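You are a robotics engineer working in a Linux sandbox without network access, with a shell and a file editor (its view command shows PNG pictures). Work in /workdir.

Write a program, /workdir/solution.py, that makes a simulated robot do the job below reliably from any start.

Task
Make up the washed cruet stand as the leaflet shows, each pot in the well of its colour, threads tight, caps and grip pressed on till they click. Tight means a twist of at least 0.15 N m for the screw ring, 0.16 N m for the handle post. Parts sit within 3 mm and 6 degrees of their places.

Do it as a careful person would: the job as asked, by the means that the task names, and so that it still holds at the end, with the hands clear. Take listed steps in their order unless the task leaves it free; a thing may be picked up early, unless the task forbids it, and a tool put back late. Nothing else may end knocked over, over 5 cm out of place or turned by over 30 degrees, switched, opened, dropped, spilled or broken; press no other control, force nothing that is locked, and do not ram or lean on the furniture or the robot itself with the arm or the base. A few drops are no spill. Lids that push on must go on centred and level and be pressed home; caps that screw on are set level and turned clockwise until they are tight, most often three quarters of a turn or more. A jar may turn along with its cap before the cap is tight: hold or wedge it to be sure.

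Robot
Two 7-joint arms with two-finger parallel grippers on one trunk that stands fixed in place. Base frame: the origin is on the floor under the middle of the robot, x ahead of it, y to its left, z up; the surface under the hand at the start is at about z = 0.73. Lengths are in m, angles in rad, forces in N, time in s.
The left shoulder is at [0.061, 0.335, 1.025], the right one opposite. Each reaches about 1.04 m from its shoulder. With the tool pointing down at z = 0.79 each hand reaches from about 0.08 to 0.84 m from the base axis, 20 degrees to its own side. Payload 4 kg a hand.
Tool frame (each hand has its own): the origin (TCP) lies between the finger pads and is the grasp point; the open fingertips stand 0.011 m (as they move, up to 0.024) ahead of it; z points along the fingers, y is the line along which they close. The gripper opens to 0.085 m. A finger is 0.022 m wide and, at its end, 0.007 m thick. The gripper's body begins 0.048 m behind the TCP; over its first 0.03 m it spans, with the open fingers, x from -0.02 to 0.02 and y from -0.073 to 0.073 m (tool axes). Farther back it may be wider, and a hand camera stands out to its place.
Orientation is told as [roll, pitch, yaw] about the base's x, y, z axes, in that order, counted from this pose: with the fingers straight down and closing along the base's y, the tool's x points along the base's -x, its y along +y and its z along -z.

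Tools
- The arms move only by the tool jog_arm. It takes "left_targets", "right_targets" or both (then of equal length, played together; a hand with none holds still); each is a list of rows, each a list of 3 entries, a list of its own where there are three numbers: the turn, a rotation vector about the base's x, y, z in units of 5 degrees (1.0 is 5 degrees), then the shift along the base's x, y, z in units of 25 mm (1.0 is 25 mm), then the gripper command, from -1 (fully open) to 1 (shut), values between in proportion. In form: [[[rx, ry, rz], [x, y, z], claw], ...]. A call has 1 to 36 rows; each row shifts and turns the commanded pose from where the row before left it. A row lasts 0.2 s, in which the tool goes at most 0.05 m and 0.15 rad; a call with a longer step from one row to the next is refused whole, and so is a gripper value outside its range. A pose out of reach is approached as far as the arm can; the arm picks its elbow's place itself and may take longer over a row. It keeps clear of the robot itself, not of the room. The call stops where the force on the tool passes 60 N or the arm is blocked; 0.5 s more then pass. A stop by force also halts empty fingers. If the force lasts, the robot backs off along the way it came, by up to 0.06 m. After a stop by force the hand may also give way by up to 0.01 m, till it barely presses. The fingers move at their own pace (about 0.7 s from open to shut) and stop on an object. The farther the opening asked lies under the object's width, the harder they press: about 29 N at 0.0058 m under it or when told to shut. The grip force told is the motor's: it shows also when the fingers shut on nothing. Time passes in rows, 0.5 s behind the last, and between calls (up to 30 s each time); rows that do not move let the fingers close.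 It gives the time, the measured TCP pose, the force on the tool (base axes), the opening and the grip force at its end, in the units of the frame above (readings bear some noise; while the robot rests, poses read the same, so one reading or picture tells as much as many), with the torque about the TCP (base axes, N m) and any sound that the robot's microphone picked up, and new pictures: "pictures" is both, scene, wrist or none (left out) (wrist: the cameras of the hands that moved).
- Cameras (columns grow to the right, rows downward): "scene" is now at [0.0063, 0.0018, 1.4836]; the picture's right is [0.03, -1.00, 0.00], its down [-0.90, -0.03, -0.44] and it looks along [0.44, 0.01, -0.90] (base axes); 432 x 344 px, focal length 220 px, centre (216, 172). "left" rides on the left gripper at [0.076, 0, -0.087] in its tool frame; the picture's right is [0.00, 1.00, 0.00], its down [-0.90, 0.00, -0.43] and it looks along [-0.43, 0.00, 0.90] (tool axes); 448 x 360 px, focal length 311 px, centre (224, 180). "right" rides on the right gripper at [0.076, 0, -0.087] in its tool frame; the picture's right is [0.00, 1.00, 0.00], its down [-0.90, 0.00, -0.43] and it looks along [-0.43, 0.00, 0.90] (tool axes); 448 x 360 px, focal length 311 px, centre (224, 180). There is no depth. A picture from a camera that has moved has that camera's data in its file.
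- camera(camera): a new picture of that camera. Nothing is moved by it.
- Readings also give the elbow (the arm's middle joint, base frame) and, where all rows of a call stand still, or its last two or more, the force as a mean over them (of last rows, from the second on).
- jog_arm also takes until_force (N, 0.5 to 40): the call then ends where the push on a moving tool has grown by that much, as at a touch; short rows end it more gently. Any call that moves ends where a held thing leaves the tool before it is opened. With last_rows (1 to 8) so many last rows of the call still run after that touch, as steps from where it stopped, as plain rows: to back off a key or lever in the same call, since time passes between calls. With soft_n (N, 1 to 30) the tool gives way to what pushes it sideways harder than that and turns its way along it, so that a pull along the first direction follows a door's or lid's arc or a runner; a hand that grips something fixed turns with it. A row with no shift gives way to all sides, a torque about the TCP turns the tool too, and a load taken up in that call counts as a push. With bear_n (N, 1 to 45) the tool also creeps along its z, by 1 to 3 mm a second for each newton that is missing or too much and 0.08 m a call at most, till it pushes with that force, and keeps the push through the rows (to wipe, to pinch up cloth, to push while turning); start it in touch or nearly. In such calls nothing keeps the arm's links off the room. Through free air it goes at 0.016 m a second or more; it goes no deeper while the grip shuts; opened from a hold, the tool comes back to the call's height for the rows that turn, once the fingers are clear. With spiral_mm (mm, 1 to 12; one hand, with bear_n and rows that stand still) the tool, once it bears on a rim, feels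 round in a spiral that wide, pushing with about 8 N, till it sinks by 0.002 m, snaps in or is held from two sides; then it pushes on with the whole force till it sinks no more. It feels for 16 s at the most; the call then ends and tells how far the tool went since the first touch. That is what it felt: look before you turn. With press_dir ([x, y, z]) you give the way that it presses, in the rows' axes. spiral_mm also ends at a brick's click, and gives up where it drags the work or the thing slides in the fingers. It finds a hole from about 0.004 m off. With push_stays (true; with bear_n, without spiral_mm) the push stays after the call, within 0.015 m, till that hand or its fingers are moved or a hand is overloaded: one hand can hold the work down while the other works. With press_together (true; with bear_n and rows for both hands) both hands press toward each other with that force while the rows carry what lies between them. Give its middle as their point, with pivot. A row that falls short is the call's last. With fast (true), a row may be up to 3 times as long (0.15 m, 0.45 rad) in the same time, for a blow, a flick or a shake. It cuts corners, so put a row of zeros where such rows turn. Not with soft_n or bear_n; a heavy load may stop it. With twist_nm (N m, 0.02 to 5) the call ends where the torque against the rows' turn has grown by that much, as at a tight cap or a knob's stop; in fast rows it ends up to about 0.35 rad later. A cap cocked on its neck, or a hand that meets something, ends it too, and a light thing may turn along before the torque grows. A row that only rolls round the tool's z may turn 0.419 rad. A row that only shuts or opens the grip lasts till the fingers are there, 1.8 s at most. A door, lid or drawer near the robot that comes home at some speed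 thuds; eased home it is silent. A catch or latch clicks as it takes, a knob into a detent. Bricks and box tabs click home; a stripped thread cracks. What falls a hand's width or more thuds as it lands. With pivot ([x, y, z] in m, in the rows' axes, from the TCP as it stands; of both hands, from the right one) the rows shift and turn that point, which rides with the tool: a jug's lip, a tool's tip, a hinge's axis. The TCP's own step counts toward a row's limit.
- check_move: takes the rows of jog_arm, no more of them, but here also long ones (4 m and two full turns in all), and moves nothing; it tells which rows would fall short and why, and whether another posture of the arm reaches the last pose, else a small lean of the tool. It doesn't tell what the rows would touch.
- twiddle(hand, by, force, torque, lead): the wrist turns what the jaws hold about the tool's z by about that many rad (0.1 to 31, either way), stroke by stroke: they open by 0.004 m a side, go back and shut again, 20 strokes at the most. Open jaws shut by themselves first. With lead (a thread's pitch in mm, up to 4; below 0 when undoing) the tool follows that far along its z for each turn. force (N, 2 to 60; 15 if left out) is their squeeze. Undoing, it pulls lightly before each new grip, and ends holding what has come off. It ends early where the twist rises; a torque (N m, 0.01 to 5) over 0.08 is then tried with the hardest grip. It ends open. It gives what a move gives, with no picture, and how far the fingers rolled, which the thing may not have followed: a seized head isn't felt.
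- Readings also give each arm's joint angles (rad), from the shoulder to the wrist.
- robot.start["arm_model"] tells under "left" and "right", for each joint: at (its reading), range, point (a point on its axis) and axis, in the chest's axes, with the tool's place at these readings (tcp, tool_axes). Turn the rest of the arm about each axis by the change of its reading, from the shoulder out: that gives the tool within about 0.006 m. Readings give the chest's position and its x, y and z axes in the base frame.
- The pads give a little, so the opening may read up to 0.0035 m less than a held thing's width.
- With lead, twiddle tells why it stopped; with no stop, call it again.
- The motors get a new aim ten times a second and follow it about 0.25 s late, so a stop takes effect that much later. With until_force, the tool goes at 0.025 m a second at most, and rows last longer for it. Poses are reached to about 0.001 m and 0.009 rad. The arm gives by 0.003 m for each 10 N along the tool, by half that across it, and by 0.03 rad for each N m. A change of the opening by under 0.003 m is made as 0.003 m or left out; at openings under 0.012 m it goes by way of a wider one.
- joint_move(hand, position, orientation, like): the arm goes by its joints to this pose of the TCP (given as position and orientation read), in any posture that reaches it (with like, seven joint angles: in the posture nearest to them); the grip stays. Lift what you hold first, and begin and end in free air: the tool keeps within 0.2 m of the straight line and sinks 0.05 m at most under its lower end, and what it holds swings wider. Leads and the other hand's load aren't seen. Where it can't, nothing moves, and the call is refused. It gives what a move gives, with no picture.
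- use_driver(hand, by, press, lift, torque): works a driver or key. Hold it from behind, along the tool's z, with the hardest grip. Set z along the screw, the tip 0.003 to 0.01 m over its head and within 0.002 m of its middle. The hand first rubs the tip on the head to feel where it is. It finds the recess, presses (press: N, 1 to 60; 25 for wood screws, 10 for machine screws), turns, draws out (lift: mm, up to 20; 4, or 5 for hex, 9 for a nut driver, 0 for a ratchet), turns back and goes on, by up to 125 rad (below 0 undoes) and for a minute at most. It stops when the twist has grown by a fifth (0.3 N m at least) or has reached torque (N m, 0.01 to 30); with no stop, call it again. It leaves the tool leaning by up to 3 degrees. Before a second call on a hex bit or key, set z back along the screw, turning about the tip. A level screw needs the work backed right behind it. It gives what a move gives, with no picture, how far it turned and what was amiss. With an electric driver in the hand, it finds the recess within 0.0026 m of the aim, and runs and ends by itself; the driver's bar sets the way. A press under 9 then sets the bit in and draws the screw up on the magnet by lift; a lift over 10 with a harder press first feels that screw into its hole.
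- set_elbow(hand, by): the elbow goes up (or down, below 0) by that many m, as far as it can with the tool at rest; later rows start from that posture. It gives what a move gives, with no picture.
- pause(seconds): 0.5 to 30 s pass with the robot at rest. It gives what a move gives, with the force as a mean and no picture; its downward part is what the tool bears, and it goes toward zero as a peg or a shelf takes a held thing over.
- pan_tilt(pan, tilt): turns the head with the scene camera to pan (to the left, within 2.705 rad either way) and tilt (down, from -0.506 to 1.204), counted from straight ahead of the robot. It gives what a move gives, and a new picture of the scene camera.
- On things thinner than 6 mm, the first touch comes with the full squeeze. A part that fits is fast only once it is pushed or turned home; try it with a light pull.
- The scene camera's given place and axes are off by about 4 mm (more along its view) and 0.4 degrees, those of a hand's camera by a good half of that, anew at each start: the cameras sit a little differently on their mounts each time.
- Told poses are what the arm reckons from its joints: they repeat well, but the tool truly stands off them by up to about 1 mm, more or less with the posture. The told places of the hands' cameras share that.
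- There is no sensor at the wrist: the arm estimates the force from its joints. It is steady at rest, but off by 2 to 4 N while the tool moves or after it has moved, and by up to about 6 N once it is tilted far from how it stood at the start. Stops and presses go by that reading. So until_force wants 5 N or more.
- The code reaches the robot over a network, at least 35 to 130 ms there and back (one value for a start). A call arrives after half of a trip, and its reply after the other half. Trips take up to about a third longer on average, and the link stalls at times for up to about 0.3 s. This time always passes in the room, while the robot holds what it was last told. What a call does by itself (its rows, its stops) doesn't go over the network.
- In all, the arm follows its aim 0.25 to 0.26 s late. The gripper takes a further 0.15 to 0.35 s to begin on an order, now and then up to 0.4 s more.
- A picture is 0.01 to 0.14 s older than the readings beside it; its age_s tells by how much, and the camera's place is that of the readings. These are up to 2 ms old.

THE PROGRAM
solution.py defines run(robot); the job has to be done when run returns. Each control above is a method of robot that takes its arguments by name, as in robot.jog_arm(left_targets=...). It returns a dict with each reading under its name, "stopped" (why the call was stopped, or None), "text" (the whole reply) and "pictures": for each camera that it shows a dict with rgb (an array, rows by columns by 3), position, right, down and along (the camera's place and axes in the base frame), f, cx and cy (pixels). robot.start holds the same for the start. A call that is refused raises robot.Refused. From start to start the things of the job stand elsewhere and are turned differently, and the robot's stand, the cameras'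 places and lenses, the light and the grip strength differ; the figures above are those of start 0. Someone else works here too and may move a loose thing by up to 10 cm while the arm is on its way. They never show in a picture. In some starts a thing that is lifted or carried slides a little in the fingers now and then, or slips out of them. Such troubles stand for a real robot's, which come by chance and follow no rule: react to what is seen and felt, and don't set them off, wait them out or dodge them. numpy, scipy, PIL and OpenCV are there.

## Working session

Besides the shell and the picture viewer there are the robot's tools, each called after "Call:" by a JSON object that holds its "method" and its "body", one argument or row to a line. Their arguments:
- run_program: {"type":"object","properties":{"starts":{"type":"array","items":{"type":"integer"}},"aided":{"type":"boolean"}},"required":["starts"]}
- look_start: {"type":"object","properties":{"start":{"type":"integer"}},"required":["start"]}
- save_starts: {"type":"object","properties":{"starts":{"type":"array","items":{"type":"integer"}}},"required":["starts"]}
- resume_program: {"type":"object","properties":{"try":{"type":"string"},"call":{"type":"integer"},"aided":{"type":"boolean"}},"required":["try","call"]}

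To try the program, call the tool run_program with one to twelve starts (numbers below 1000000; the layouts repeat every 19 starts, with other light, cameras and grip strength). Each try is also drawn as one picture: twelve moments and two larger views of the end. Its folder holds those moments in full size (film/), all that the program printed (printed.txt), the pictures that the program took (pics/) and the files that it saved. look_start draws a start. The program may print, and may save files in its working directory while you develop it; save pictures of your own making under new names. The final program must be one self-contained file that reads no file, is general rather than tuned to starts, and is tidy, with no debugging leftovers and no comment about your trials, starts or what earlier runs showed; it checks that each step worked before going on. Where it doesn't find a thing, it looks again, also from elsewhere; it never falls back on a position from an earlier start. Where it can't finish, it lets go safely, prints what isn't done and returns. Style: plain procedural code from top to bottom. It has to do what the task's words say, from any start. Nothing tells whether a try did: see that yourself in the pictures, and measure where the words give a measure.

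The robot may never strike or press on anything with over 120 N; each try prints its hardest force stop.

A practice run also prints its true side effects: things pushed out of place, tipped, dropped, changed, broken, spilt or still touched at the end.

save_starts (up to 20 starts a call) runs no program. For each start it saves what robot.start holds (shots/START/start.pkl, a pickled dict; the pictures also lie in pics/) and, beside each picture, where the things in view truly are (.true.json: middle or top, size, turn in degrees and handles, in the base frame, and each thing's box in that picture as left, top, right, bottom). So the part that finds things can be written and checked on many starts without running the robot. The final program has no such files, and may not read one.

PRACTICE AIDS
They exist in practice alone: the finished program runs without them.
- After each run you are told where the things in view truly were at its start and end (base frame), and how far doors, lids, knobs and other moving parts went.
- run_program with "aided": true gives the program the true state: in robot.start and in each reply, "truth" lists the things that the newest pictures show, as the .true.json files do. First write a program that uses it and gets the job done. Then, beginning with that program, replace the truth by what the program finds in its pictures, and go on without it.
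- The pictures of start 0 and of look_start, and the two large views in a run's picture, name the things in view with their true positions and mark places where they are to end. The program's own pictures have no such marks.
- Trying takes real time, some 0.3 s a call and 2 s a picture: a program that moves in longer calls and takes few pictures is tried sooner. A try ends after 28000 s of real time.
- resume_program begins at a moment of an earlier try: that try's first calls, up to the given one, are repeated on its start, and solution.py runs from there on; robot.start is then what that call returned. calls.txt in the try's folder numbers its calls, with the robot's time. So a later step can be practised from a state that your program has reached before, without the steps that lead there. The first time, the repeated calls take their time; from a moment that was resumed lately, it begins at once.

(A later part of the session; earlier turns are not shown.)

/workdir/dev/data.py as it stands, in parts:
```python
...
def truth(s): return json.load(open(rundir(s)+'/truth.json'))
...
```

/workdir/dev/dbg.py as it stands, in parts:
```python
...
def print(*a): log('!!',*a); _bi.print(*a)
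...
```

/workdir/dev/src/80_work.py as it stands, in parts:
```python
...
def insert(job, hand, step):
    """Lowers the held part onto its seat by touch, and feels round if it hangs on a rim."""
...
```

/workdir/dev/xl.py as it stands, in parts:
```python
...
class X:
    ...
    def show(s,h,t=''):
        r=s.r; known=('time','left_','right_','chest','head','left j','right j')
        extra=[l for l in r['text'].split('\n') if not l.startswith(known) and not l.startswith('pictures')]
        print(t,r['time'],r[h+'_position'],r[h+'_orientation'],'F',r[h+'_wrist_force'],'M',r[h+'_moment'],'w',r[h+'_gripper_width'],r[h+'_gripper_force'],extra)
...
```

Call:
{"method": "run_program", "body": {
  "starts": [38,42,49,56],
  "aided": true
}}

```text
start 38: the program ran to its end; ended at 493 s after 178 calls; force stops 0; side effects: cruet salt is still touched; picture: runs/020_start38/film.png
truly, at the start (base frame, m): cruet tray middle [0.47, -0.01, 0.755], turned -90.0 degrees; brown cruet middle [0.326, 0.097, 0.783], turned -77.0 degrees; pourer middle [0.51, 0.257, 0.754], turned -16.0 degrees; green cruet middle [0.368, 0.298, 0.783], turned -173.0 degrees; pourer middle [0.427, 0.436, 0.754], turned 37.0 degrees; white shaker middle [0.667, -0.354, 0.75], turned 86.0 degrees; sifter middle [0.347, -0.209, 0.745], turned -110.0 degrees; blue shaker middle [0.301, -0.309, 0.771], turned -134.0 degrees; sifter middle [0.632, -0.413, 0.742], turned -40.0 degrees; red chilli pot middle [0.514, 0.44, 0.76], turned 0.0 degrees; steel liner middle [0.539, 0.197, 0.764], turned 94.0 degrees; red lid middle [0.349, 0.461, 0.749], turned -16.0 degrees; yellow toothpick pot middle [0.366, -0.312, 0.768], turned -85.0 degrees; dust cap middle [0.598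, 0.395, 0.757], turned 85.0 degrees; dust cap middle [0.283, 0.398, 0.757], turned -118.0 degrees; screw ring middle [0.283, -0.231, 0.748], turned 131.0 degrees
truly, at the end (base frame, m): cruet tray middle [0.471, -0.01, 0.755], turned -90.0 degrees; brown cruet middle [0.511, 0.076, 0.801], turned -77.0 degrees; pourer middle [0.51, 0.257, 0.754], turned -16.0 degrees; green cruet middle [0.511, -0.094, 0.801], turned -173.0 degrees; pourer middle [0.427, 0.436, 0.754], turned 38.0 degrees; white shaker middle [0.465, -0.333, 1.03], turned 91.0 degrees; sifter middle [0.347, -0.209, 0.745], turned -110.0 degrees; blue shaker middle [0.431, 0.028, 0.789], turned -144.0 degrees; red chilli pot middle [0.514, 0.44, 0.76], turned 0.0 degrees; steel liner middle [0.539, 0.197, 0.764], turned 94.0 degrees; red lid middle [0.349, 0.461, 0.749], turned -16.0 degrees; yellow toothpick pot middle [0.366, -0.312, 0.768], turned -85.0 degrees; dust cap middle [0.598, 0.395, 0.757], turned 85.0 degrees; dust cap middle [0.283, 0.398, 0.757], turned -118.0 degrees; screw ring middle [0.283, -0.231, 0.748], turned 131.0 degrees; screw ring middle [0.474, -0.444, 0.748], turned 18.0 degrees
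trouble: it found no way there; nothing moved
trouble: it found no way there; nothing moved
trouble: it found no way there; nothing moved
trouble: it found no way there; nothing moved
trouble: it found no way there; nothing moved
trouble: it found no way there; nothing moved
trouble: it found no way there; nothing moved
trouble: it found no way there; nothing moved
trouble: it found no way there; nothing moved
trouble: it found no way there; nothing moved
trouble: it found no way there; nothing moved
trouble: it found no way there; nothing moved
trouble: it found no way there; nothing moved
trouble: it found no way there; nothing moved
not done: the white shaker for the white spot
not done: the red chilli pot for the red spot
not done: the yellow toothpick pot for the yellow spot
not done: the steel liner for the red spot
not done: the steel pourer for the green spot
not done: the steel pourer for the brown spot
not done: the steel sifter for the blue spot
not done: the steel sifter for the white spot
not done: the black ring for the blue spot
not done: the black ring for the white spot
not done: the red dust cap for the green spot
not done: the red dust cap for the brown spot
not done: the brown grip for the stud spot
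not done: the red lid for the red spot
not done: the yellow cap for the yellow spot

start 42: the program ran to its end; ended at 596 s after 197 calls; force stops 0; side effects: none; picture: runs/020_start42/film.png
truly, at the start (base frame, m): cruet tray middle [0.437, 0.164, 0.755], turned 94.0 degrees; brown cruet middle [0.484, 0.571, 0.783], turned -9.0 degrees; green cruet middle [0.504, 0.479, 0.783], turned -119.0 degrees; pourer middle [0.571, 0.283, 0.754], turned 129.0 degrees; white shaker middle [0.624, -0.249, 0.75], turned 86.0 degrees; sifter middle [0.434, -0.028, 0.745], turned 82.0 degrees; blue shaker middle [0.327, -0.082, 0.771], turned -165.0 degrees; sifter middle [0.296, -0.274, 0.745], turned -135.0 degrees; red chilli pot middle [0.43, 0.373, 0.76], turned 129.0 degrees; steel liner middle [0.279, 0.299, 0.764], turned 159.0 degrees; red lid middle [0.268, 0.516, 0.752], turned 25.0 degrees; yellow toothpick pot middle [0.539, -0.358, 0.747], turned 180.0 degrees; dust cap middle [0.281, 0.227, 0.757], turned 28.0 degrees; dust cap middle [0.358, 0.589, 0.757], turned 67.0 degrees; screw ring middle [0.263, 0.138, 0.748], turned 155.0 degrees; screw ring middle [0.42, -0.193, 0.748], turned -147.0 degrees
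truly, at the end (base frame, m): cruet tray middle [0.437, 0.165, 0.755], turned 94.0 degrees; brown cruet middle [0.403, 0.078, 0.801], turned -9.0 degrees; green cruet middle [0.392, 0.247, 0.801], turned -132.0 degrees; white shaker middle [0.624, -0.249, 0.75], turned 86.0 degrees; sifter middle [0.434, -0.028, 0.745], turned 82.0 degrees; blue shaker middle [0.479, 0.129, 0.789], turned 175.0 degrees; sifter middle [0.296, -0.274, 0.745], turned -135.0 degrees; red chilli pot middle [0.43, 0.373, 0.76], turned 129.0 degrees; steel liner middle [0.279, 0.299, 0.764], turned 159.0 degrees; red lid middle [0.268, 0.516, 0.752], turned 25.0 degrees; yellow toothpick pot middle [0.539, -0.358, 0.747], turned 180.0 degrees; dust cap middle [0.281, 0.227, 0.757], turned 28.0 degrees; dust cap middle [0.358, 0.589, 0.757], turned 67.0 degrees; screw ring middle [0.263, 0.138, 0.748], turned 155.0 degrees; screw ring middle [0.42, -0.193, 0.748], turned -147.0 degrees; yellow cap middle [0.581, -0.151, 0.744], turned 167.0 degrees
trouble: the cruet is not where it was taken to be
trouble: it found no way there; nothing moved
trouble: it found no way there; nothing moved
trouble: it found no way there; nothing moved
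trouble: it found no way there; nothing moved
trouble: it found no way there; nothing moved
trouble: it found no way there; nothing moved
trouble: it found no way there; nothing moved
trouble: it found no way there; nothing moved
trouble: it found no way there; nothing moved
trouble: it found no way there; nothing moved
trouble: it found no way there; nothing moved
trouble: it found no way there; nothing moved
trouble: it found no way there; nothing moved
trouble: it found no way there; nothing moved
not done: the white shaker for the white spot
not done: the red chilli pot for the red spot
not done: the yellow toothpick pot for the yellow spot
not done: the steel liner for the red spot
not done: the steel pourer for the green spot
not done: the steel pourer for the brown spot
not done: the steel sifter for the blue spot
not done: the steel sifter for the white spot
not done: the black ring for the blue spot
not done: the black ring for the white spot
not done: the red dust cap for the green spot
not done: the red dust cap for the brown spot
not done: the brown grip for the stud spot
not done: the red lid for the red spot
not done: the yellow cap for the yellow spot

start 49: the program ran to its end; ended at 1630 s after 582 calls; force stops 0; side effects: none; picture: runs/020_start49/film.png
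truly, at the start (base frame, m): cruet tray middle [0.62, -0.01, 0.755], turned -90.0 degrees; brown cruet middle [0.475, 0.05, 0.783], turned 53.0 degrees; pourer middle [0.772, 0.32, 0.754], turned 80.0 degrees; green cruet middle [0.631, 0.522, 0.753], turned 179.0 degrees; white shaker middle [0.69, -0.455, 0.771], turned 128.0 degrees; sifter middle [0.677, -0.265, 0.745], turned -172.0 degrees; blue shaker middle [0.458, -0.106, 0.771], turned 48.0 degrees; sifter middle [0.635, -0.361, 0.745], turned 21.0 degrees; red chilli pot middle [0.734, 0.403, 0.76], turned 151.0 degrees; steel liner middle [0.741, 0.217, 0.764], turned 76.0 degrees; red lid middle [0.691, 0.305, 0.752], turned 39.0 degrees; yellow toothpick pot middle [0.766, -0.084, 0.768], turned -137.0 degrees; dust cap middle [0.575, 0.216, 0.757], turned 37.0 degrees; dust cap middle [0.756, 0.083, 0.757], turned -78.0 degrees; screw ring middle [0.479, -0.24, 0.748], turned 116.0 degrees; screw ring middle [0.619, -0.479, 0.745], turned 171.0 degrees
truly, at the end (base frame, m): cruet tray middle [0.621, -0.009, 0.755], turned -90.0 degrees; brown cruet middle [0.662, 0.075, 0.801], turned 54.0 degrees; green cruet middle [0.662, -0.094, 0.801], turned -10.0 degrees; white shaker middle [0.582, 0.1, 0.789], turned -171.0 degrees; sifter middle [0.582, 0.029, 0.822], turned -93.0 degrees; blue shaker middle [0.582, 0.03, 0.789], turned 98.0 degrees; sifter middle [0.581, 0.1, 0.822], turned 93.0 degrees; red chilli pot middle [0.581, -0.113, 0.778], turned 150.0 degrees; steel liner middle [0.582, -0.113, 0.787], turned 46.0 degrees; red lid middle [0.691, 0.305, 0.752], turned 39.0 degrees; yellow toothpick pot middle [0.582, -0.039, 0.786], turned -103.0 degrees; dust cap middle [0.662, 0.075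, 0.855], turned 38.0 degrees; dust cap middle [0.662, -0.094, 0.855], turned -79.0 degrees; screw ring middle [0.582, 0.03, 0.823], turned 164.0 degrees; screw ring middle [0.582, 0.1, 0.823], turned -117.0 degrees; yellow cap middle [0.47, -0.385, 0.745], turned 54.0 degrees
trouble: it found no way there; nothing moved
trouble: the cruet needs another hold
not done: the brown grip for the stud spot
not done: the red lid for the red spot
not done: the yellow cap for the yellow spot

start 56: the program ran to its end; ended at 1243 s after 442 calls; force stops 0; side effects: none; picture: runs/020_start56/film.png
truly, at the start (base frame, m): cruet tray middle [0.42, -0.06, 0.755], turned -90.0 degrees; brown cruet middle [0.547, 0.142, 0.783], turned 37.0 degrees; green cruet middle [0.565, 0.236, 0.783], turned 35.0 degrees; white shaker middle [0.379, -0.507, 0.771], turned 111.0 degrees; sifter middle [0.232, -0.214, 0.745], turned 4.0 degrees; blue shaker middle [0.481, -0.312, 0.771], turned -169.0 degrees; sifter middle [0.263, -0.146, 0.745], turned 51.0 degrees; red chilli pot middle [0.459, 0.134, 0.76], turned -67.0 degrees; steel liner middle [0.237, 0.221, 0.764], turned 141.0 degrees; red lid middle [0.265, 0.064, 0.752], turned -14.0 degrees; yellow toothpick pot middle [0.44, -0.256, 0.768], turned -173.0 degrees; dust cap middle [0.238, 0.438, 0.747], turned 7.0 degrees; dust cap middle [0.246, 0.309, 0.757], turned 140.0 degrees; screw ring middle [0.299, -0.043, 0.748], turned 126.0 degrees; screw ring middle [0.583, -0.329, 0.746], turned 117.0 degrees; yellow cap middle [0.488, -0.512, 0.745], turned -178.0 degrees
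truly, at the end (base frame, m): cruet tray middle [0.42, -0.06, 0.755], turned -90.0 degrees; brown cruet middle [0.46, 0.025, 0.801], turned 37.0 degrees; green cruet middle [0.46, -0.146, 0.801], turned 35.0 degrees; white shaker middle [0.381, 0.049, 0.789], turned 163.0 degrees; blue shaker middle [0.382, -0.022, 0.789], turned -126.0 degrees; red chilli pot middle [0.38, -0.163, 0.778], turned -37.0 degrees; steel liner middle [0.38, -0.164, 0.787], turned 140.0 degrees; red lid middle [0.379, -0.163, 0.82], turned -15.0 degrees; yellow toothpick pot middle [0.38, -0.089, 0.786], turned 176.0 degrees; dust cap middle [0.46, 0.025, 0.855], turned -117.0 degrees; dust cap middle [0.46, -0.146, 0.855], turned 140.0 degrees; screw ring middle [0.382, -0.022, 0.823], turned 177.0 degrees; screw ring middle [0.381, 0.049, 0.823], turned -161.0 degrees; yellow cap middle [0.38, -0.089, 0.814], turned -127.0 degrees; handle post middle [0.46, -0.06, 0.83], turned -89.0 degrees; wooden grip middle [0.46, -0.06, 0.91], turned -31.0 degrees
trouble: the dust cap needs another hold
the cruet stand is made up
```

```bash
cd /workdir; cat > dev/show.sh <<'EOF'
# show.sh run pattern before after [count]
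grep -m${5:-1} -B$3 -A$4 -E "$2" runs/$1/out.txt | sed 's/ M\[[^]]*\]//; s/{.pictures.: .wrist.}/PIC/; s/stopped in row/row/; s/the force on the tool changed by as much as was asked/touch/' | cut -c1-230
EOF
for s in 38 42 49; do echo == $s; bash dev/show.sh 020_start$s REFUSED 8 3; done; grep -n "joint_move" runs/0*/out.txt | grep -v REFUSED | grep -E "runs/0(19|20)" | sed 's/ F\[.* w/ w/' | cut -c1-200
```

```text
== 38
   #132 428s pick_up  r n2 p[0.4949 -0.3747 0.9879] o[0.0 0.002 2.042] F[0.7 1.2 -0.2] w54.0 q[0.3 0.4 0.6 1.6 -0.2 1.2 -0.8]  
   #133 435s pick_up joint_move r n0 p[0.4807 -0.3348 0.9884] o[-0.001 -0.731 3.14] F[-1.6 -0.5 1.0] w54.0 q[3.1 -0.9 3.0 0.9 0.1 2.1 0.0]  
   #134 436s pick_up  r n1 p[0.4806 -0.3345 0.9481] o[-0.002 -0.729 -3.136] F[-0.5 0.2 0.3] w54.0 q[3.0 -0.9 2.9 1.0 0.2 2.0 -0.1]  
   #135 438s pick_up  r n4 p[0.4814 -0.3352 0.8206] o[-0.002 -0.729 -3.136] F[-0.5 -1.1 -0.2] w54.0 q[2.8 -1.2 2.5 1.1 0.5 1.8 -0.3] PIC 
 settle: white shaker [443.1 -334.8 758.0] sh 0.52 sc 2.5 tilt 89.7/90.0 est-true [0.1 0.1 0.2] yaw 90.0 
   #136 444s pick_up  r n11 p[0.4822 -0.335 0.7655] o[-0.002 -0.693 3.138] F[0.4 0.2 0.1] w54.0 q[2.8 -1.2 2.5 1.2 0.5 1.6 -0.3] {'until_force': 8} 
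   #137 446s pick_up  r n1 p[0.4821 -0.3351 0.766] o[-0.002 -0.688 3.138] F[1.0 0.6 0.4] w39.2 q[2.8 -1.2 2.5 1.2 0.5 1.6 -0.3]  
   #138 449s put_down  r n6 p[0.4822 -0.3348 0.9934] o[0.0 -0.687 3.136] F[0.1 -1.5 -1.1] w39.2 q[2.8 -0.9 2.5 1.0 0.3 2.1 -0.3]  
   REFUSED joint_move it found no way there; nothing moved
!! trouble: it found no way there; nothing moved
   #139 450s empty_hands  r n3 p[0.4822 -0.3347 0.993] o[0.0 -0.687 3.138] F[0.3 -1.4 -0.8] w39.2 q[2.8 -0.9 2.5 1.0 0.3 2.1 -0.3]  
   #140 453s put_down  r n2 p[0.4818 -0.3347 1.0064] o[0.005 -0.686 3.133] F[-0.9 -0.9 0.5] w39.2 q[3.1 -0.8 3.1 1.0 0.1 2.1 0.0]  ['right hand out of reach, approached as far as the arm can: row 2 (row 2: joint 1, 3, 6 at its end
== 42
 shows_seated: True 0.55 tilt 0.0/0.0 est-true [0.4 0.0 -0.0] yaw 175.0 
STEP white shaker white
   #127 391s park  l n15 p[0.3316 0.619 1.03] o[0.0 -0.002 -1.03] F[0.8 2.1 -1.9] w50.8 q[-0.6 0.2 0.3 1.7 -0.1 1.3 -1.2]  
   #128 395s view_of  r n17 p[0.6417 -0.2053 0.9479] o[0.002 -0.002 -1.895] F[-0.8 -0.5 1.7] w85.3 q[-0.0 0.8 -0.5 1.0 0.4 1.4 0.8] PIC 
   #129 399s view_of  r n18 p[0.655 -0.2852 0.9482] o[0.003 0.003 2.196] F[-0.3 -1.6 3.1] w85.3 q[0.1 0.8 0.0 1.0 -0.0 1.3 -1.0] PIC 
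 settle: white shaker [592.2 -244.9 749.5] sh 0.57 sc 2.8 tilt 89.2/90.0 est-true [1.1 1.6 -0.0] yaw 86.0 
 choose_hold: white shaker [592.2 -244.9 749.5] sh 0.57 sc 2.8 tilt 89.2/90.0 est-true [1.1 1.6 -0.0] yaw 86.0 right cost 3.4 polar 0.0 tool 29 
   #130 405s pick_up  r n2 p[0.6548 -0.2856 0.9877] o[0.003 0.002 2.194] F[0.7 -1.1 1.8] w54.2 q[0.1 0.7 0.0 0.9 -0.0 1.5 -1.0]  
   REFUSED joint_move it found no way there; nothing moved
!! trouble: it found no way there; nothing moved
   #131 407s view_of  r n2 p[0.6549 -0.2854 0.9882] o[0.003 0.002 2.194] F[0.4 -1.2 2.7] w85.3 q[0.1 0.7 0.0 0.9 -0.0 1.5 -1.0]  
   #132 408s view_of  r n3 p[0.651 -0.2842 0.9479] o[0.003 0.002 2.194] F[1.5 -1.6 3.3] w85.3 q[0.1 0.8 0.0 1.1 -0.0 1.3 -1.0] PIC 
== 49
   #77 296s pick_up joint_move l n0 p[0.6304 0.5233 0.9911] o[0.001 -0.555 -1.662] F[2.3 0.0 -0.7] w62.5 q[-0.6 1.1 -0.0 0.4 -0.5 2.0 -1.1]  
   #78 296s pick_up  l n1 p[0.6297 0.5236 0.95] o[0.0 -0.557 -1.66] F[-0.8 -0.4 0.4] w62.5 q[-0.6 1.1 -0.0 0.5 -0.4 1.9 -1.0]  
   #79 298s pick_up  l n4 p[0.6296 0.523 0.8232] o[0.0 -0.557 -1.66] F[0.4 0.4 0.2] w62.5 q[-0.6 1.2 -0.0 0.7 -0.4 1.6 -0.9] PIC 
 take_stock: gone ['cruet'] changed [] 4.1s
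 settle: green cruet [626.1 478.5 753.0] sh 0.58 sc 3.2 tilt 92.1/92.0 est-true [-0.9 1.3 -1.7] yaw 179.0 
   #80 306s pick_up  l n13 p[0.6301 0.523 0.7594] o[0.002 -0.564 -1.661] F[0.8 0.0 0.1] w62.5 q[-0.6 1.3 -0.0 0.7 -0.4 1.5 -0.8] {'until_force': 8} 
   #81 308s pick_up  l n1 p[0.63 0.5231 0.7597] o[0.004 -0.564 -1.661] F[0.5 -0.1 0.0] w46.4 q[-0.6 1.3 -0.0 0.8 -0.4 1.5 -0.8]  
   #82 310s put_down  l n6 p[0.6296 0.5232 0.9971] o[0.002 -0.564 -1.661] F[0.9 0.5 -0.1] w46.4 q[-0.6 1.1 -0.0 0.3 -0.5 2.0 -1.1]  
   REFUSED joint_move it found no way there; nothing moved
!! trouble: it found no way there; nothing moved
   #83 311s empty_hands  l n3 p[0.6296 0.5234 0.9975] o[0.002 -0.564 -1.661] F[0.9 0.8 -0.8] w46.4 q[-0.6 1.1 -0.0 0.3 -0.5 2.0 -1.1]  
   #84 314s put_down  l n2 p[0.6221 0.5181 1.0369] o[0.008 -0.557 -1.66] F[0.5 0.6 -1.9] w46.4 q[-0.6 1.1 -0.6 0.3 0.0 2.1 -1.2]  
runs/019_start10/out.txt:6:   #6 18s view_of joint_move l n0 p[0.46 0.5294 1.02] o[-0.005 -0.003 -1.603] w85.1 q[-0.4 0.4 0.0 1.5 -0.0 1.3 -1.1]  
runs/019_start10/out.txt:13:   #13 33s view_of joint_move l n0 p[0.5346 -0.0598 1.0204] o[0.003 -0.003 1.696] w85.1 q[0.7 0.8 -0.0 0.7 0.0 1.6 0.8]  
runs/019_start10/out.txt:94:   #64 234s tighten_post joint_move r n0 p[0.5538 0.001 0.9907] o[-0.002 -0.658 -1.047] w42.9 q[0.9 0.9 -0.0 0.9 0.6 1.7 1.2]  
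runs/019_start10/out.txt:104:   #74 254s view_of joint_move r n0 p[0.5978 0.0148 0.9884] o[-0.002 0.0 -2.564] w85.1 q[0.6 0.9 0.0 0.7 -0.0 1.6 0.0]  
runs/019_start10/out.txt:229:   #139 404s park joint_move l n0 p[0.3297 0.6199 1.0697] o[-0.003 -0.002 -2.101] w62.5 q[-0.8 0.2 0.0 1.5 0.0 1.4 -0.2]  
runs/019_start10/out.txt:279:   #167 468s park joint_move r n0 p[0.33 -0.6201 1.07] o[0.005 -0.002 1.269] w54.4 q[-0.8 0.2 0.0 1.5 -0.0 1.4 -1.0]  
runs/019_start2/out.txt:4:   #4 13s park joint_move r n0 p[0.33 -0.6198 1.0699] o[0.002 -0.002 -2.45] w85.1 q[-0.8 0.2 0.0 1.5 0.0 1.4 1.5]  
runs/019_start2/out.txt:13:   #13 34s view_of joint_move l n0 p[0.483 -0.1045 1.0202] o[0.0 -0.004 1.696] w85.1 q[0.8 0.8 -0.0 0.8 0.0 1.6 0.6]  
runs/019_start2/out.txt:94:   #64 242s tighten_post joint_move r n0 p[0.516 -0.0604 0.9899] o[0.002 -0.665 -1.393] w42.8 q[0.8 0.8 -0.0 0.9 0.5 1.8 0.9]  
runs/019_start2/out.txt:104:   #74 262s view_of joint_move r n0 p[0.5576 -0.0501 0.988] o[-0.002 -0.002 -2.624] w85.1 q[0.5 0.7 0.0 1.1 -0.0 1.4 0.0]  
runs/019_start2/out.txt:126:   #88 301s view_of joint_move l n0 p[0.3955 0.5853 0.9882] o[0.0 -0.003 -1.499] w84.8 q[-0.7 0.3 -0.0 1.7 0.0 1.2 -1.0]  
runs/019_start2/out.txt:132:   #92 314s pick_up joint_move l n0 p[0.3965 0.5426 0.9957] o[0.31 0.539 -2.839] w61.9 q[-1.0 0.1 -0.0 2.1 -0.8 0.9 1.3]  
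runs/019_start2/out.txt:139:   #98 332s put_down joint_move l n0 p[0.3863 0.1945 1.0122] o[-0.003 -1.047 -2.787] w47.3 q[0.1 0.8 -0.0 1.3 -0.4 2.0 -0.4]  
runs/019_start2/out.txt:148:   #105 345s pick_up joint_move l n0 p[0.3744 0.19 0.9882] o[-0.002 0.0 -2.794] w62.7 q[0.4 0.2 -0.0 1.9 0.0 1.1 -0.8]  
runs/019_start2/out.txt:256:   #160 475s park joint_move r n0 p[0.33 -0.6204 1.0699] o[-0.004 0.0 0.829] w50.4 q[-0.8 0.2 0.0 1.6 -0.0 1.4 -1.5]  
runs/019_start7/out.txt:17:   #17 50s view_of joint_move r n0 p[0.4485 0.0712 1.0205] o[0.004 -0.002 -3.14] w85.3 q[0.8 0.6 0.0 1.1 0.0 1.5 -0.8]  
runs/019_start7/out.txt:91:   #61 243s tighten_post joint_move r n0 p[0.4542 0.0988 0.9905] o[0.004 -0.665 -0.874] w43.7 q[1.1 0.9 -0.0 0.9 0.6 1.7 1.1]  
runs/019_start7/out.txt:101:   #71 265s view_of joint_move r n0 p[0.493 0.1214 0.9887] o[0.002 0.004 -2.328] w85.3 q[0.8 0.8 0.0 0.8 -0.0 1.5 0.0]  
runs/019_start7/out.txt:119:   #86 312s view_of joint_move r n0 p[0.2714 0.0515 1.0198] o[-0.006 -0.002 0.154] w85.3 q[1.1 0.3 0.0 1.5 0.0 1.3 2.2]  
runs/019_start7/out.txt:123:   #90 323s view_of joint_move r n0 p[0.4486 0.1394 1.0203] o[0.0 -0.002 2.967] w85.3 q[0.9 0.8 0.0 0.8 -0.0 1.6 -1.0]  
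runs/019_start8/out.txt:4:   #4 13s park joint_move r n0 p[0.3299 -0.6197 1.0706] o[0.0 0.002 -2.454] w85.3 q[-0.8 0.2 0.0 1.5 -0.0 1.4 1.5]  
runs/019_start8/out.txt:9:   #9 23s view_of joint_move l n0 p[0.3516 0.533 1.0197] o[0.002 0.0 -1.604] w85.3 q[-0.6 0.1 0.1 1.8 -0.0 1.2 -0.9]  
runs/019_start8/out.txt:16:   #16 39s view_of joint_move l n0 p[0.4258 -0.0563 1.0204] o[0.0 0.0 1.702] w85.3 q[0.8 0.6 -0.0 1.2 0.0 1.4 0.6]  
runs/019_start8/out.txt:27:   #27 67s view_of joint_move r n0 p[0.4263 0.0328 1.02] o[-0.004 -0.002 -1.696] w85.3 q[0.8 0.5 -0.0 1.2 0.0 1.4 0.7]  
runs/019_start8/out.txt:100:   #70 249s tighten_post joint_move r n0 p[0.4586 0.0027 0.99] o[-0.004 -0.66 -1.396] w43.6 q[0.9 0.9 -0.0 0.9 0.5 1.9 0.8]  
runs/019_start8/out.txt:110:   #80 269s view_of joint_move r n0 p[0.4959 0.0189 0.9884] o[-0.002 -0.002 -2.456] w85.3 q[0.7 0.6 -0.0 1.1 0.0 1.4 0.0]  
runs/019_start8/out.txt:142:   #97 312s park joint_move l n0 p[0.3301 0.6207 1.0704] o[0.003 -0.005 -2.332] w56.5 q[-0.8 0.2 0.0 1.5 -0.0 1.4 0.0]  
runs/019_start8/out.txt:598:   #371 1043s park joint_move r n0 p[0.3304 -0.6201 1.0699] o[0.003 0.003 1.01] w26.3 q[-0.8 0.2 0.0 1.5 -0.0 1.4 -1.3]  
runs/020_start38/out.txt:3:   #3 9s park joint_move l n0 p[0.3297 0.62 1.0695] o[0.0 0.002 2.454] w85.3 q[-0.8 0.2 0.0 1.5 -0.0 1.4 1.5]  
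runs/020_start38/out.txt:7:   #7 18s park joint_move r n0 p[0.3301 -0.6199 1.0699] o[-0.003 -0.004 -2.451] w85.3 q[-0.8 0.2 -0.0 1.5 0.0 1.4 1.5]  
runs/020_start38/out.txt:17:   #17 42s view_of joint_move l n0 p[0.4074 0.1644 1.0201] o[-0.002 0.002 1.601] w85.3 q[0.4 0.2 -0.0 1.7 0.0 1.2 1.1]  
runs/020_start38/out.txt:98:   #67 250s tighten_post joint_move r n0 p[0.5061 0.0011 0.9898] o[-0.003 -0.661 -1.218] w43.6 q[0.9 0.9 -0.0 0.9 0.6 1.8 1.0]  
runs/020_start38/out.txt:108:   #77 271s view_of joint_move r n0 p[0.5469 0.0171 0.9882] o[0.0 0.0 -2.518] w85.3 q[0.6 0.7 0.0 0.9 -0.0 1.5 0.0]  
runs/020_start38/out.txt:207:   #133 435s pick_up joint_move r n0 p[0.4807 -0.3348 0.9884] o[-0.001 -0.731 3.14] w54.0 q[3.1 -0.9 3.0 0.9 0.1 2.1 0.0]  
runs/020_start42/out.txt:6:   #6 20s view_of joint_move l n0 p[0.3642 0.6894 1.0211] o[0.0 0.002 -1.6] w85.3 q[-0.8 0.4 0.0 1.4 -0.0 1.3 -0.7]  
runs/020_start42/out.txt:13:   #13 35s view_of joint_move l n0 p[0.4388 0.0995 1.0203] o[0.002 0.0 1.698] w85.3 q[0.5 0.3 -0.0 1.5 0.0 1.3 0.9]  
runs/020_start42/out.txt:23:   #23 58s view_of joint_move r n0 p[0.4476 0.1244 1.0204] o[0.002 -0.002 -3.138] w85.3 q[0.9 0.7 -0.0 0.8 0.0 1.6 -0.9]  
runs/020_start42/out.txt:97:   #67 247s tighten_post joint_move r n0 p[0.3876 0.1684 0.9901] o[-0.002 -0.659 -0.525] w43.7 q[1.3 0.8 -0.0 1.0 0.6 1.5 1.2]  
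runs/020_start42/out.txt:107:   #77 268s view_of joint_move r n0 p[0.4229 0.1997 0.9885] o[0.003 0.0 -2.17] w85.3 q[1.0 0.9 -0.0 0.6 0.0 1.6 -0.0]  
runs/020_start42/out.txt:115:   #81 278s park joint_move r n0 p[0.3298 -0.6203 1.0698] o[0.001 0.002 2.328] w85.3 q[-0.8 0.2 0.0 1.5 -0.0 1.4 0.0]  
runs/020_start42/out.txt:126:   #89 297s view_of joint_move l n0 p[0.5367 0.4697 0.9885] o[-0.002 -0.004 -1.845] w85.3 q[-0.3 0.5 0.0 1.4 -0.0 1.3 -1.0]  
runs/020_start49/out.txt:4:   #4 13s park joint_move r n0 p[0.33 -0.6199 1.0702] o[-0.002 -0.002 -2.454] w85.1 q[-0.8 0.2 0.0 1.5 0.0 1.4 1.5]  
runs/020_start49/out.txt:91:   #61 252s tighten_post joint_move r n0 p[0.6505 -0.002 0.9904] o[0.0 -0.663 -0.699] w43.2 q[0.8 0.9 0.0 0.9 0.7 1.4 1.5]  
runs/020_start49/out.txt:101:   #71 274s view_of joint_move r n0 p[0.6529 -0.0135 0.9883] o[0.002 -0.005 -2.644] w85.1 q[0.5 1.1 -0.0 0.3 0.0 1.8 0.0]  
runs/020_start49/out.txt:112:   #77 296s pick_up joint_move l n0 p[0.6304 0.5233 0.9911] o[0.001 -0.555 -1.662] w62.5 q[-0.6 1.1 -0.0 0.4 -0.5 2.0 -1.1]  
runs/020_start49/out.txt:124:   #85 320s put_down joint_move l n0 p[0.4672 0.1861 1.0087] o[0.0 1.042 -2.62] w46.4 q[1.0 0.4 -0.0 2.2 1.3 1.1 -2.4]  
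runs/020_start49/out.txt:133:   #92 340s park joint_move l n0 p[0.3295 0.6201 1.0699] o[0.0 0.004 -0.833] w57.6 q[-0.8 0.2 0.1 1.5 -0.0 1.4 -1.5]  
runs/020_start49/out.txt:145:   #99 374s pick_up joint_move l n0 p[0.4989 0.256 0.9885] o[-0.002 0.0 0.929] w62.5 q[0.2 0.4 0.0 1.6 0.0 1.2 2.1]  
runs/020_start49/out.txt:281:   #176 583s park joint_move l n0 p[0.3297 0.6201 1.0702] o[-0.005 0.0 -1.234] w63.2 q[-0.8 0.2 -0.0 1.5 0.0 1.4 -1.1]  
runs/020_start49/out.txt:386:   #239 751s pick_up joint_move l n0 p[0.4552 0.5005 0.9903] o[0.0 -0.576 -1.543] w40.3 q[-0.7 0.6 0.0 1.4 -0.4 1.6 -0.8]  
runs/020_start49/out.txt:394:   #245 766s put_down joint_move l n0 p[0.5962 0.3542 0.9952] o[0.0 0.483 -1.922] w25.2 q[0.2 0.5 0.0 1.4 0.5 1.2 -1.6]  
runs/020_start49/out.txt:403:   #253 782s view_of joint_move l n0 p[0.6173 0.4071 0.9877] o[-0.003 0.0 -1.985] w85.1 q[-0.1 0.7 -0.0 1.1 0.0 1.4 -1.0]  
runs/020_start49/out.txt:409:   #257 797s pick_up joint_move l n0 p[0.602 0.3729 0.9908] o[-0.002 -0.459 -1.916] w40.3 q[-0.3 0.8 -0.0 0.9 -0.4 1.7 -0.9]  
runs/020_start49/out.txt:416:   #263 814s put_down joint_move l n0 p[0.5851 0.3662 0.994] o[-0.002 0.696 3.14] w25.2 q[-0.2 0.2 -0.1 2.1 -0.3 0.2 0.4]  
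runs/020_start49/out.txt:425:   #270 830s pick_up joint_move l n0 p[0.5997 0.3656 0.9886] o[0.0 0.0 3.138] w40.0 q[-0.1 0.6 0.0 1.2 -0.0 1.3 0.1]  
runs/020_start49/out.txt:882:   #580 1629s park joint_move r n0 p[0.3304 -0.6204 1.0703] o[0.007 -0.002 0.946] w45.2 q[-0.8 0.2 0.1 1.5 -0.0 1.4 -1.4]  
runs/020_start56/out.txt:4:   #4 13s park joint_move r n0 p[0.3299 -0.6202 1.0703] o[0.001 0.004 -2.454] w85.1 q[-0.8 0.2 0.0 1.5 -0.0 1.4 1.5]  
runs/020_start56/out.txt:14:   #14 38s view_of joint_move l n0 p[0.3477 0.1253 1.02] o[-0.003 0.002 1.599] w85.1 q[0.6 0.1 -0.0 1.8 0.0 1.2 0.9]  
runs/020_start56/out.txt:25:   #25 66s view_of joint_move r n0 p[0.3474 -0.2249 1.0193] o[-0.003 0.002 -1.599] w85.1 q[0.2 0.0 -0.1 1.9 0.0 1.2 1.2]  
runs/020_start56/out.txt:97:   #67 253s tighten_post joint_move r n0 p[0.4615 -0.0479 0.9899] o[0.005 -0.665 -1.745] w42.9 q[0.8 0.9 -0.0 0.8 0.4 2.0 0.6]  
runs/020_start56/out.txt:107:   #77 272s view_of joint_move r n0 p[0.4972 -0.0338 0.9884] o[0.0 0.0 -2.536] w85.1 q[0.6 0.6 0.0 1.3 -0.0 1.3 0.0]  
runs/020_start56/out.txt:162:   #106 350s park joint_move l n0 p[0.3304 0.6198 1.0696] o[-0.002 -0.005 -2.496] w58.4 q[-0.8 0.2 0.0 1.5 0.0 1.4 0.2]  
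runs/020_start56/out.txt:281:   #170 502s park joint_move r n0 p[0.3299 -0.6198 1.0699] o[-0.004 -0.002 1.237] w54.1 q[-0.8 0.2 0.0 1.5 -0.0 1.4 -1.1]  
runs/020_start56/out.txt:311:   #188 551s pick_up joint_move l n0 p[0.5372 0.4384 0.9904] o[-0.002 -0.463 -1.684] w40.3 q[-0.5 0.6 0.0 1.2 -0.4 1.5 -0.9]  
runs/020_start56/out.txt:318:   #194 567s put_down joint_move l n0 p[0.5135 0.3074 0.9934] o[0.002 0.698 -2.618] w25.3 q[0.4 0.2 -0.0 2.1 1.0 0.7 -1.7]  
runs/020_start56/out.txt:327:   #201 582s pick_up joint_move l n0 p[0.525 0.3147 0.9883] o[-0.003 0.004 -2.615] w40.0 q[0.0 0.4 0.0 1.5 0.0 1.2 -0.6]  
runs/020_start56/out.txt:463:   #291 834s view_of joint_move r n0 p[0.6037 -0.2897 0.988] o[0.0 0.0 -2.033] w84.8 q[0.1 0.6 -0.0 1.2 0.0 1.3 1.0]  
runs/020_start56/out.txt:571:   #367 1073s pick_up joint_move r n0 p[0.2407 0.4231 0.9897] o[0.005 0.704 -1.445] w47.7 q[1.2 0.8 -0.0 1.1 -0.5 0.7 0.8]  
runs/020_start56/out.txt:577:   #371 1084s park joint_move r n0 p[0.3296 -0.6201 1.0699] o[-0.002 0.003 -2.914] w47.7 q[-0.8 0.2 0.0 1.5 -0.0 1.4 1.1]  
runs/020_start56/out.txt:584:   #376 1099s pick_up joint_move l n0 p[0.2348 0.4568 0.9883] o[-0.005 -0.864 -1.44] w48.3 q[-1.2 0.4 0.0 2.0 -0.4 1.6 -0.3]  
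runs/020_start56/out.txt:592:   #382 1116s put_down joint_move l n0 p[0.5169 0.3346 1.003] o[0.0 0.702 -2.618] w33.6 q[0.3 0.1 0.0 2.1 1.0 0.6 -1.6]  
runs/020_start56/out.txt:601:   #389 1131s pick_up joint_move l n0 p[0.5254 0.3398 0.988] o[0.002 0.0 -2.621] w48.0 q[-0.0 0.4 0.0 1.5 -0.0 1.2 -0.5]  
runs/020_start56/out.txt:673:   #428 1212s park joint_move l n0 p[0.3304 0.6205 1.0701] o[-0.003 0.002 -0.833] w26.4 q[-0.8 0.2 0.1 1.5 -0.0 1.4 -1.5]  
```

```bash
cd /workdir && awk '/STEP brown grip/,0' runs/020_start49/out.txt | grep -v "^   #" | cut -c1-220 | head -30; grep -E "grip" runs/020_start49/out.txt | grep -v fit_in_hand | head -5 | cut -c1-200; python3 -c "
import sys; sys.path.insert(0,'dev'); import data
print([t for t in data.truth(11) if t['name']=='wooden grip'])"
```

```text
STEP brown grip stud
 choose_hold: brown grip [738.2 -198.6 738.0] sh 0.71 sc 4.3 tilt 0.0 right cost 0.2 polar 0.0 tool 0 
 settle: brown grip [738.3 -198.8 737.8] sh 0.74 sc 4.6 tilt 0.0 
 settle: brown grip [738.1 -198.8 737.6] sh 0.73 sc 4.5 tilt 0.0 
 fit_in_hand: True [0.68, 0.32, 0.38, 0.28, 0.24] grip grip [-0.2 -0.7 35.9] ax 0.2 tilt 0.1 
 choose_hold: brown grip [474.7 -334.4 738.0] sh 0.73 sc 0.0 tilt 0.0 right cost 0.1 polar 0.0 tool 0 
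 settle: brown grip [475.4 -334.9 737.9] sh 0.75 sc 4.5 tilt 0.0 
 settle: brown grip [475.4 -334.9 738.2] sh 0.73 sc 4.5 tilt 0.0 
 fit_in_hand: True [0.69, 0.25, 0.34, 0.27, 0.24] grip grip [-0.7 -1.0 35.8] ax 0.2 tilt 0.3 
 choose_hold: brown grip [474.7 -334.4 738.0] sh 0.73 sc 0.0 tilt 0.0 right cost 0.1 polar 0.0 tool 0 
 settle: brown grip [474.6 -334.7 738.1] sh 0.75 sc 4.6 tilt 0.0 
 settle: brown grip [474.4 -334.7 738.6] sh 0.71 sc 4.2 tilt 0.0 
 fit_in_hand: True [0.64, 0.28, 0.65, 0.26, 0.23] grip grip [-0.6 -1.0 34.9] ax -0.1 tilt 0.2 
 choose_hold: brown grip [474.7 -334.4 738.0] sh 0.71 sc 0.0 tilt 0.0 right cost 0.1 polar 0.0 tool 0 
 settle: brown grip [475.2 -334.4 737.8] sh 0.76 sc 4.5 tilt 0.0 
 settle: brown grip [475.2 -334.5 738.1] sh 0.73 sc 4.4 tilt 0.0 
 fit_in_hand: True [0.65, 0.41, 0.65, 0.28, 0.27] grip grip [-0.7 -0.8 36.1] ax 0.1 tilt 0.1 
 choose_hold: brown grip [474.7 -334.4 738.0] sh 0.73 sc 0.0 tilt 0.0 right cost 0.1 polar 0.0 tool 0 
 settle: brown grip [474.9 -334.4 738.0] sh 0.75 sc 4.5 tilt 0.0 
 settle: brown grip [474.8 -334.4 738.3] sh 0.74 sc 4.4 tilt 0.0 
 fit_in_hand: True [0.66, 0.32, 0.63, 0.29, 0.24] grip grip [-0.8 -0.9 35.5] ax 0.2 tilt 0.2 
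 choose_hold: brown grip [474.7 -334.4 738.0] sh 0.74 sc 0.0 tilt 0.0 right cost 0.1 polar 0.0 tool 0 
 settle: brown grip [474.5 -334.9 737.8] sh 0.75 sc 4.5 tilt 0.0 
 settle: brown grip [474.6 -334.9 738.3] sh 0.74 sc 4.5 tilt 0.0 
 fit_in_hand: True [0.66, 0.26, 0.35, 0.23, 0.23] grip grip [-0.7 -0.9 34.9] ax 0.3 tilt 0.2 
 choose_hold: brown grip [474.7 -334.4 738.0] sh 0.74 sc 0.0 tilt 0.0 right cost 0.1 polar 0.0 tool 0 
 settle: brown grip [474.9 -334.4 737.8] sh 0.76 sc 4.5 tilt 0.0 
 settle: brown grip [475.0 -334.5 737.9] sh 0.74 sc 4.5 tilt 0.0 
 fit_in_hand: True [0.64, 0.62, 0.29, 0.28, 0.23] grip grip [-0.1 -1.1 34.8] ax 0.3 tilt 0.1 
 choose_hold: brown grip [474.7 -334.4 738.0] sh 0.74 sc 0.0 tilt 0.0 right cost 0.1 polar 0.0 tool 0 
   brown grip [738.2 -198.6 738.0] sh 0.71 sc 4.3 tilt 0.0
STEP brown grip stud
 choose_hold: brown grip [738.2 -198.6 738.0] sh 0.71 sc 4.3 tilt 0.0 right cost 0.2 polar 0.0 tool 0 
 settle: brown grip [738.3 -198.8 737.8] sh 0.74 sc 4.6 tilt 0.0 
 settle: brown grip [738.1 -198.8 737.6] sh 0.73 sc 4.5 tilt 0.0 
[{'name': 'wooden grip', 'centre': [0.737, -0.199, 0.756], 'size': [0.034, 0.034, 0.037], 'yaw': -29.0, 'tilt': 0, 'foot_top_z': [0.738, 0.775]}]
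```

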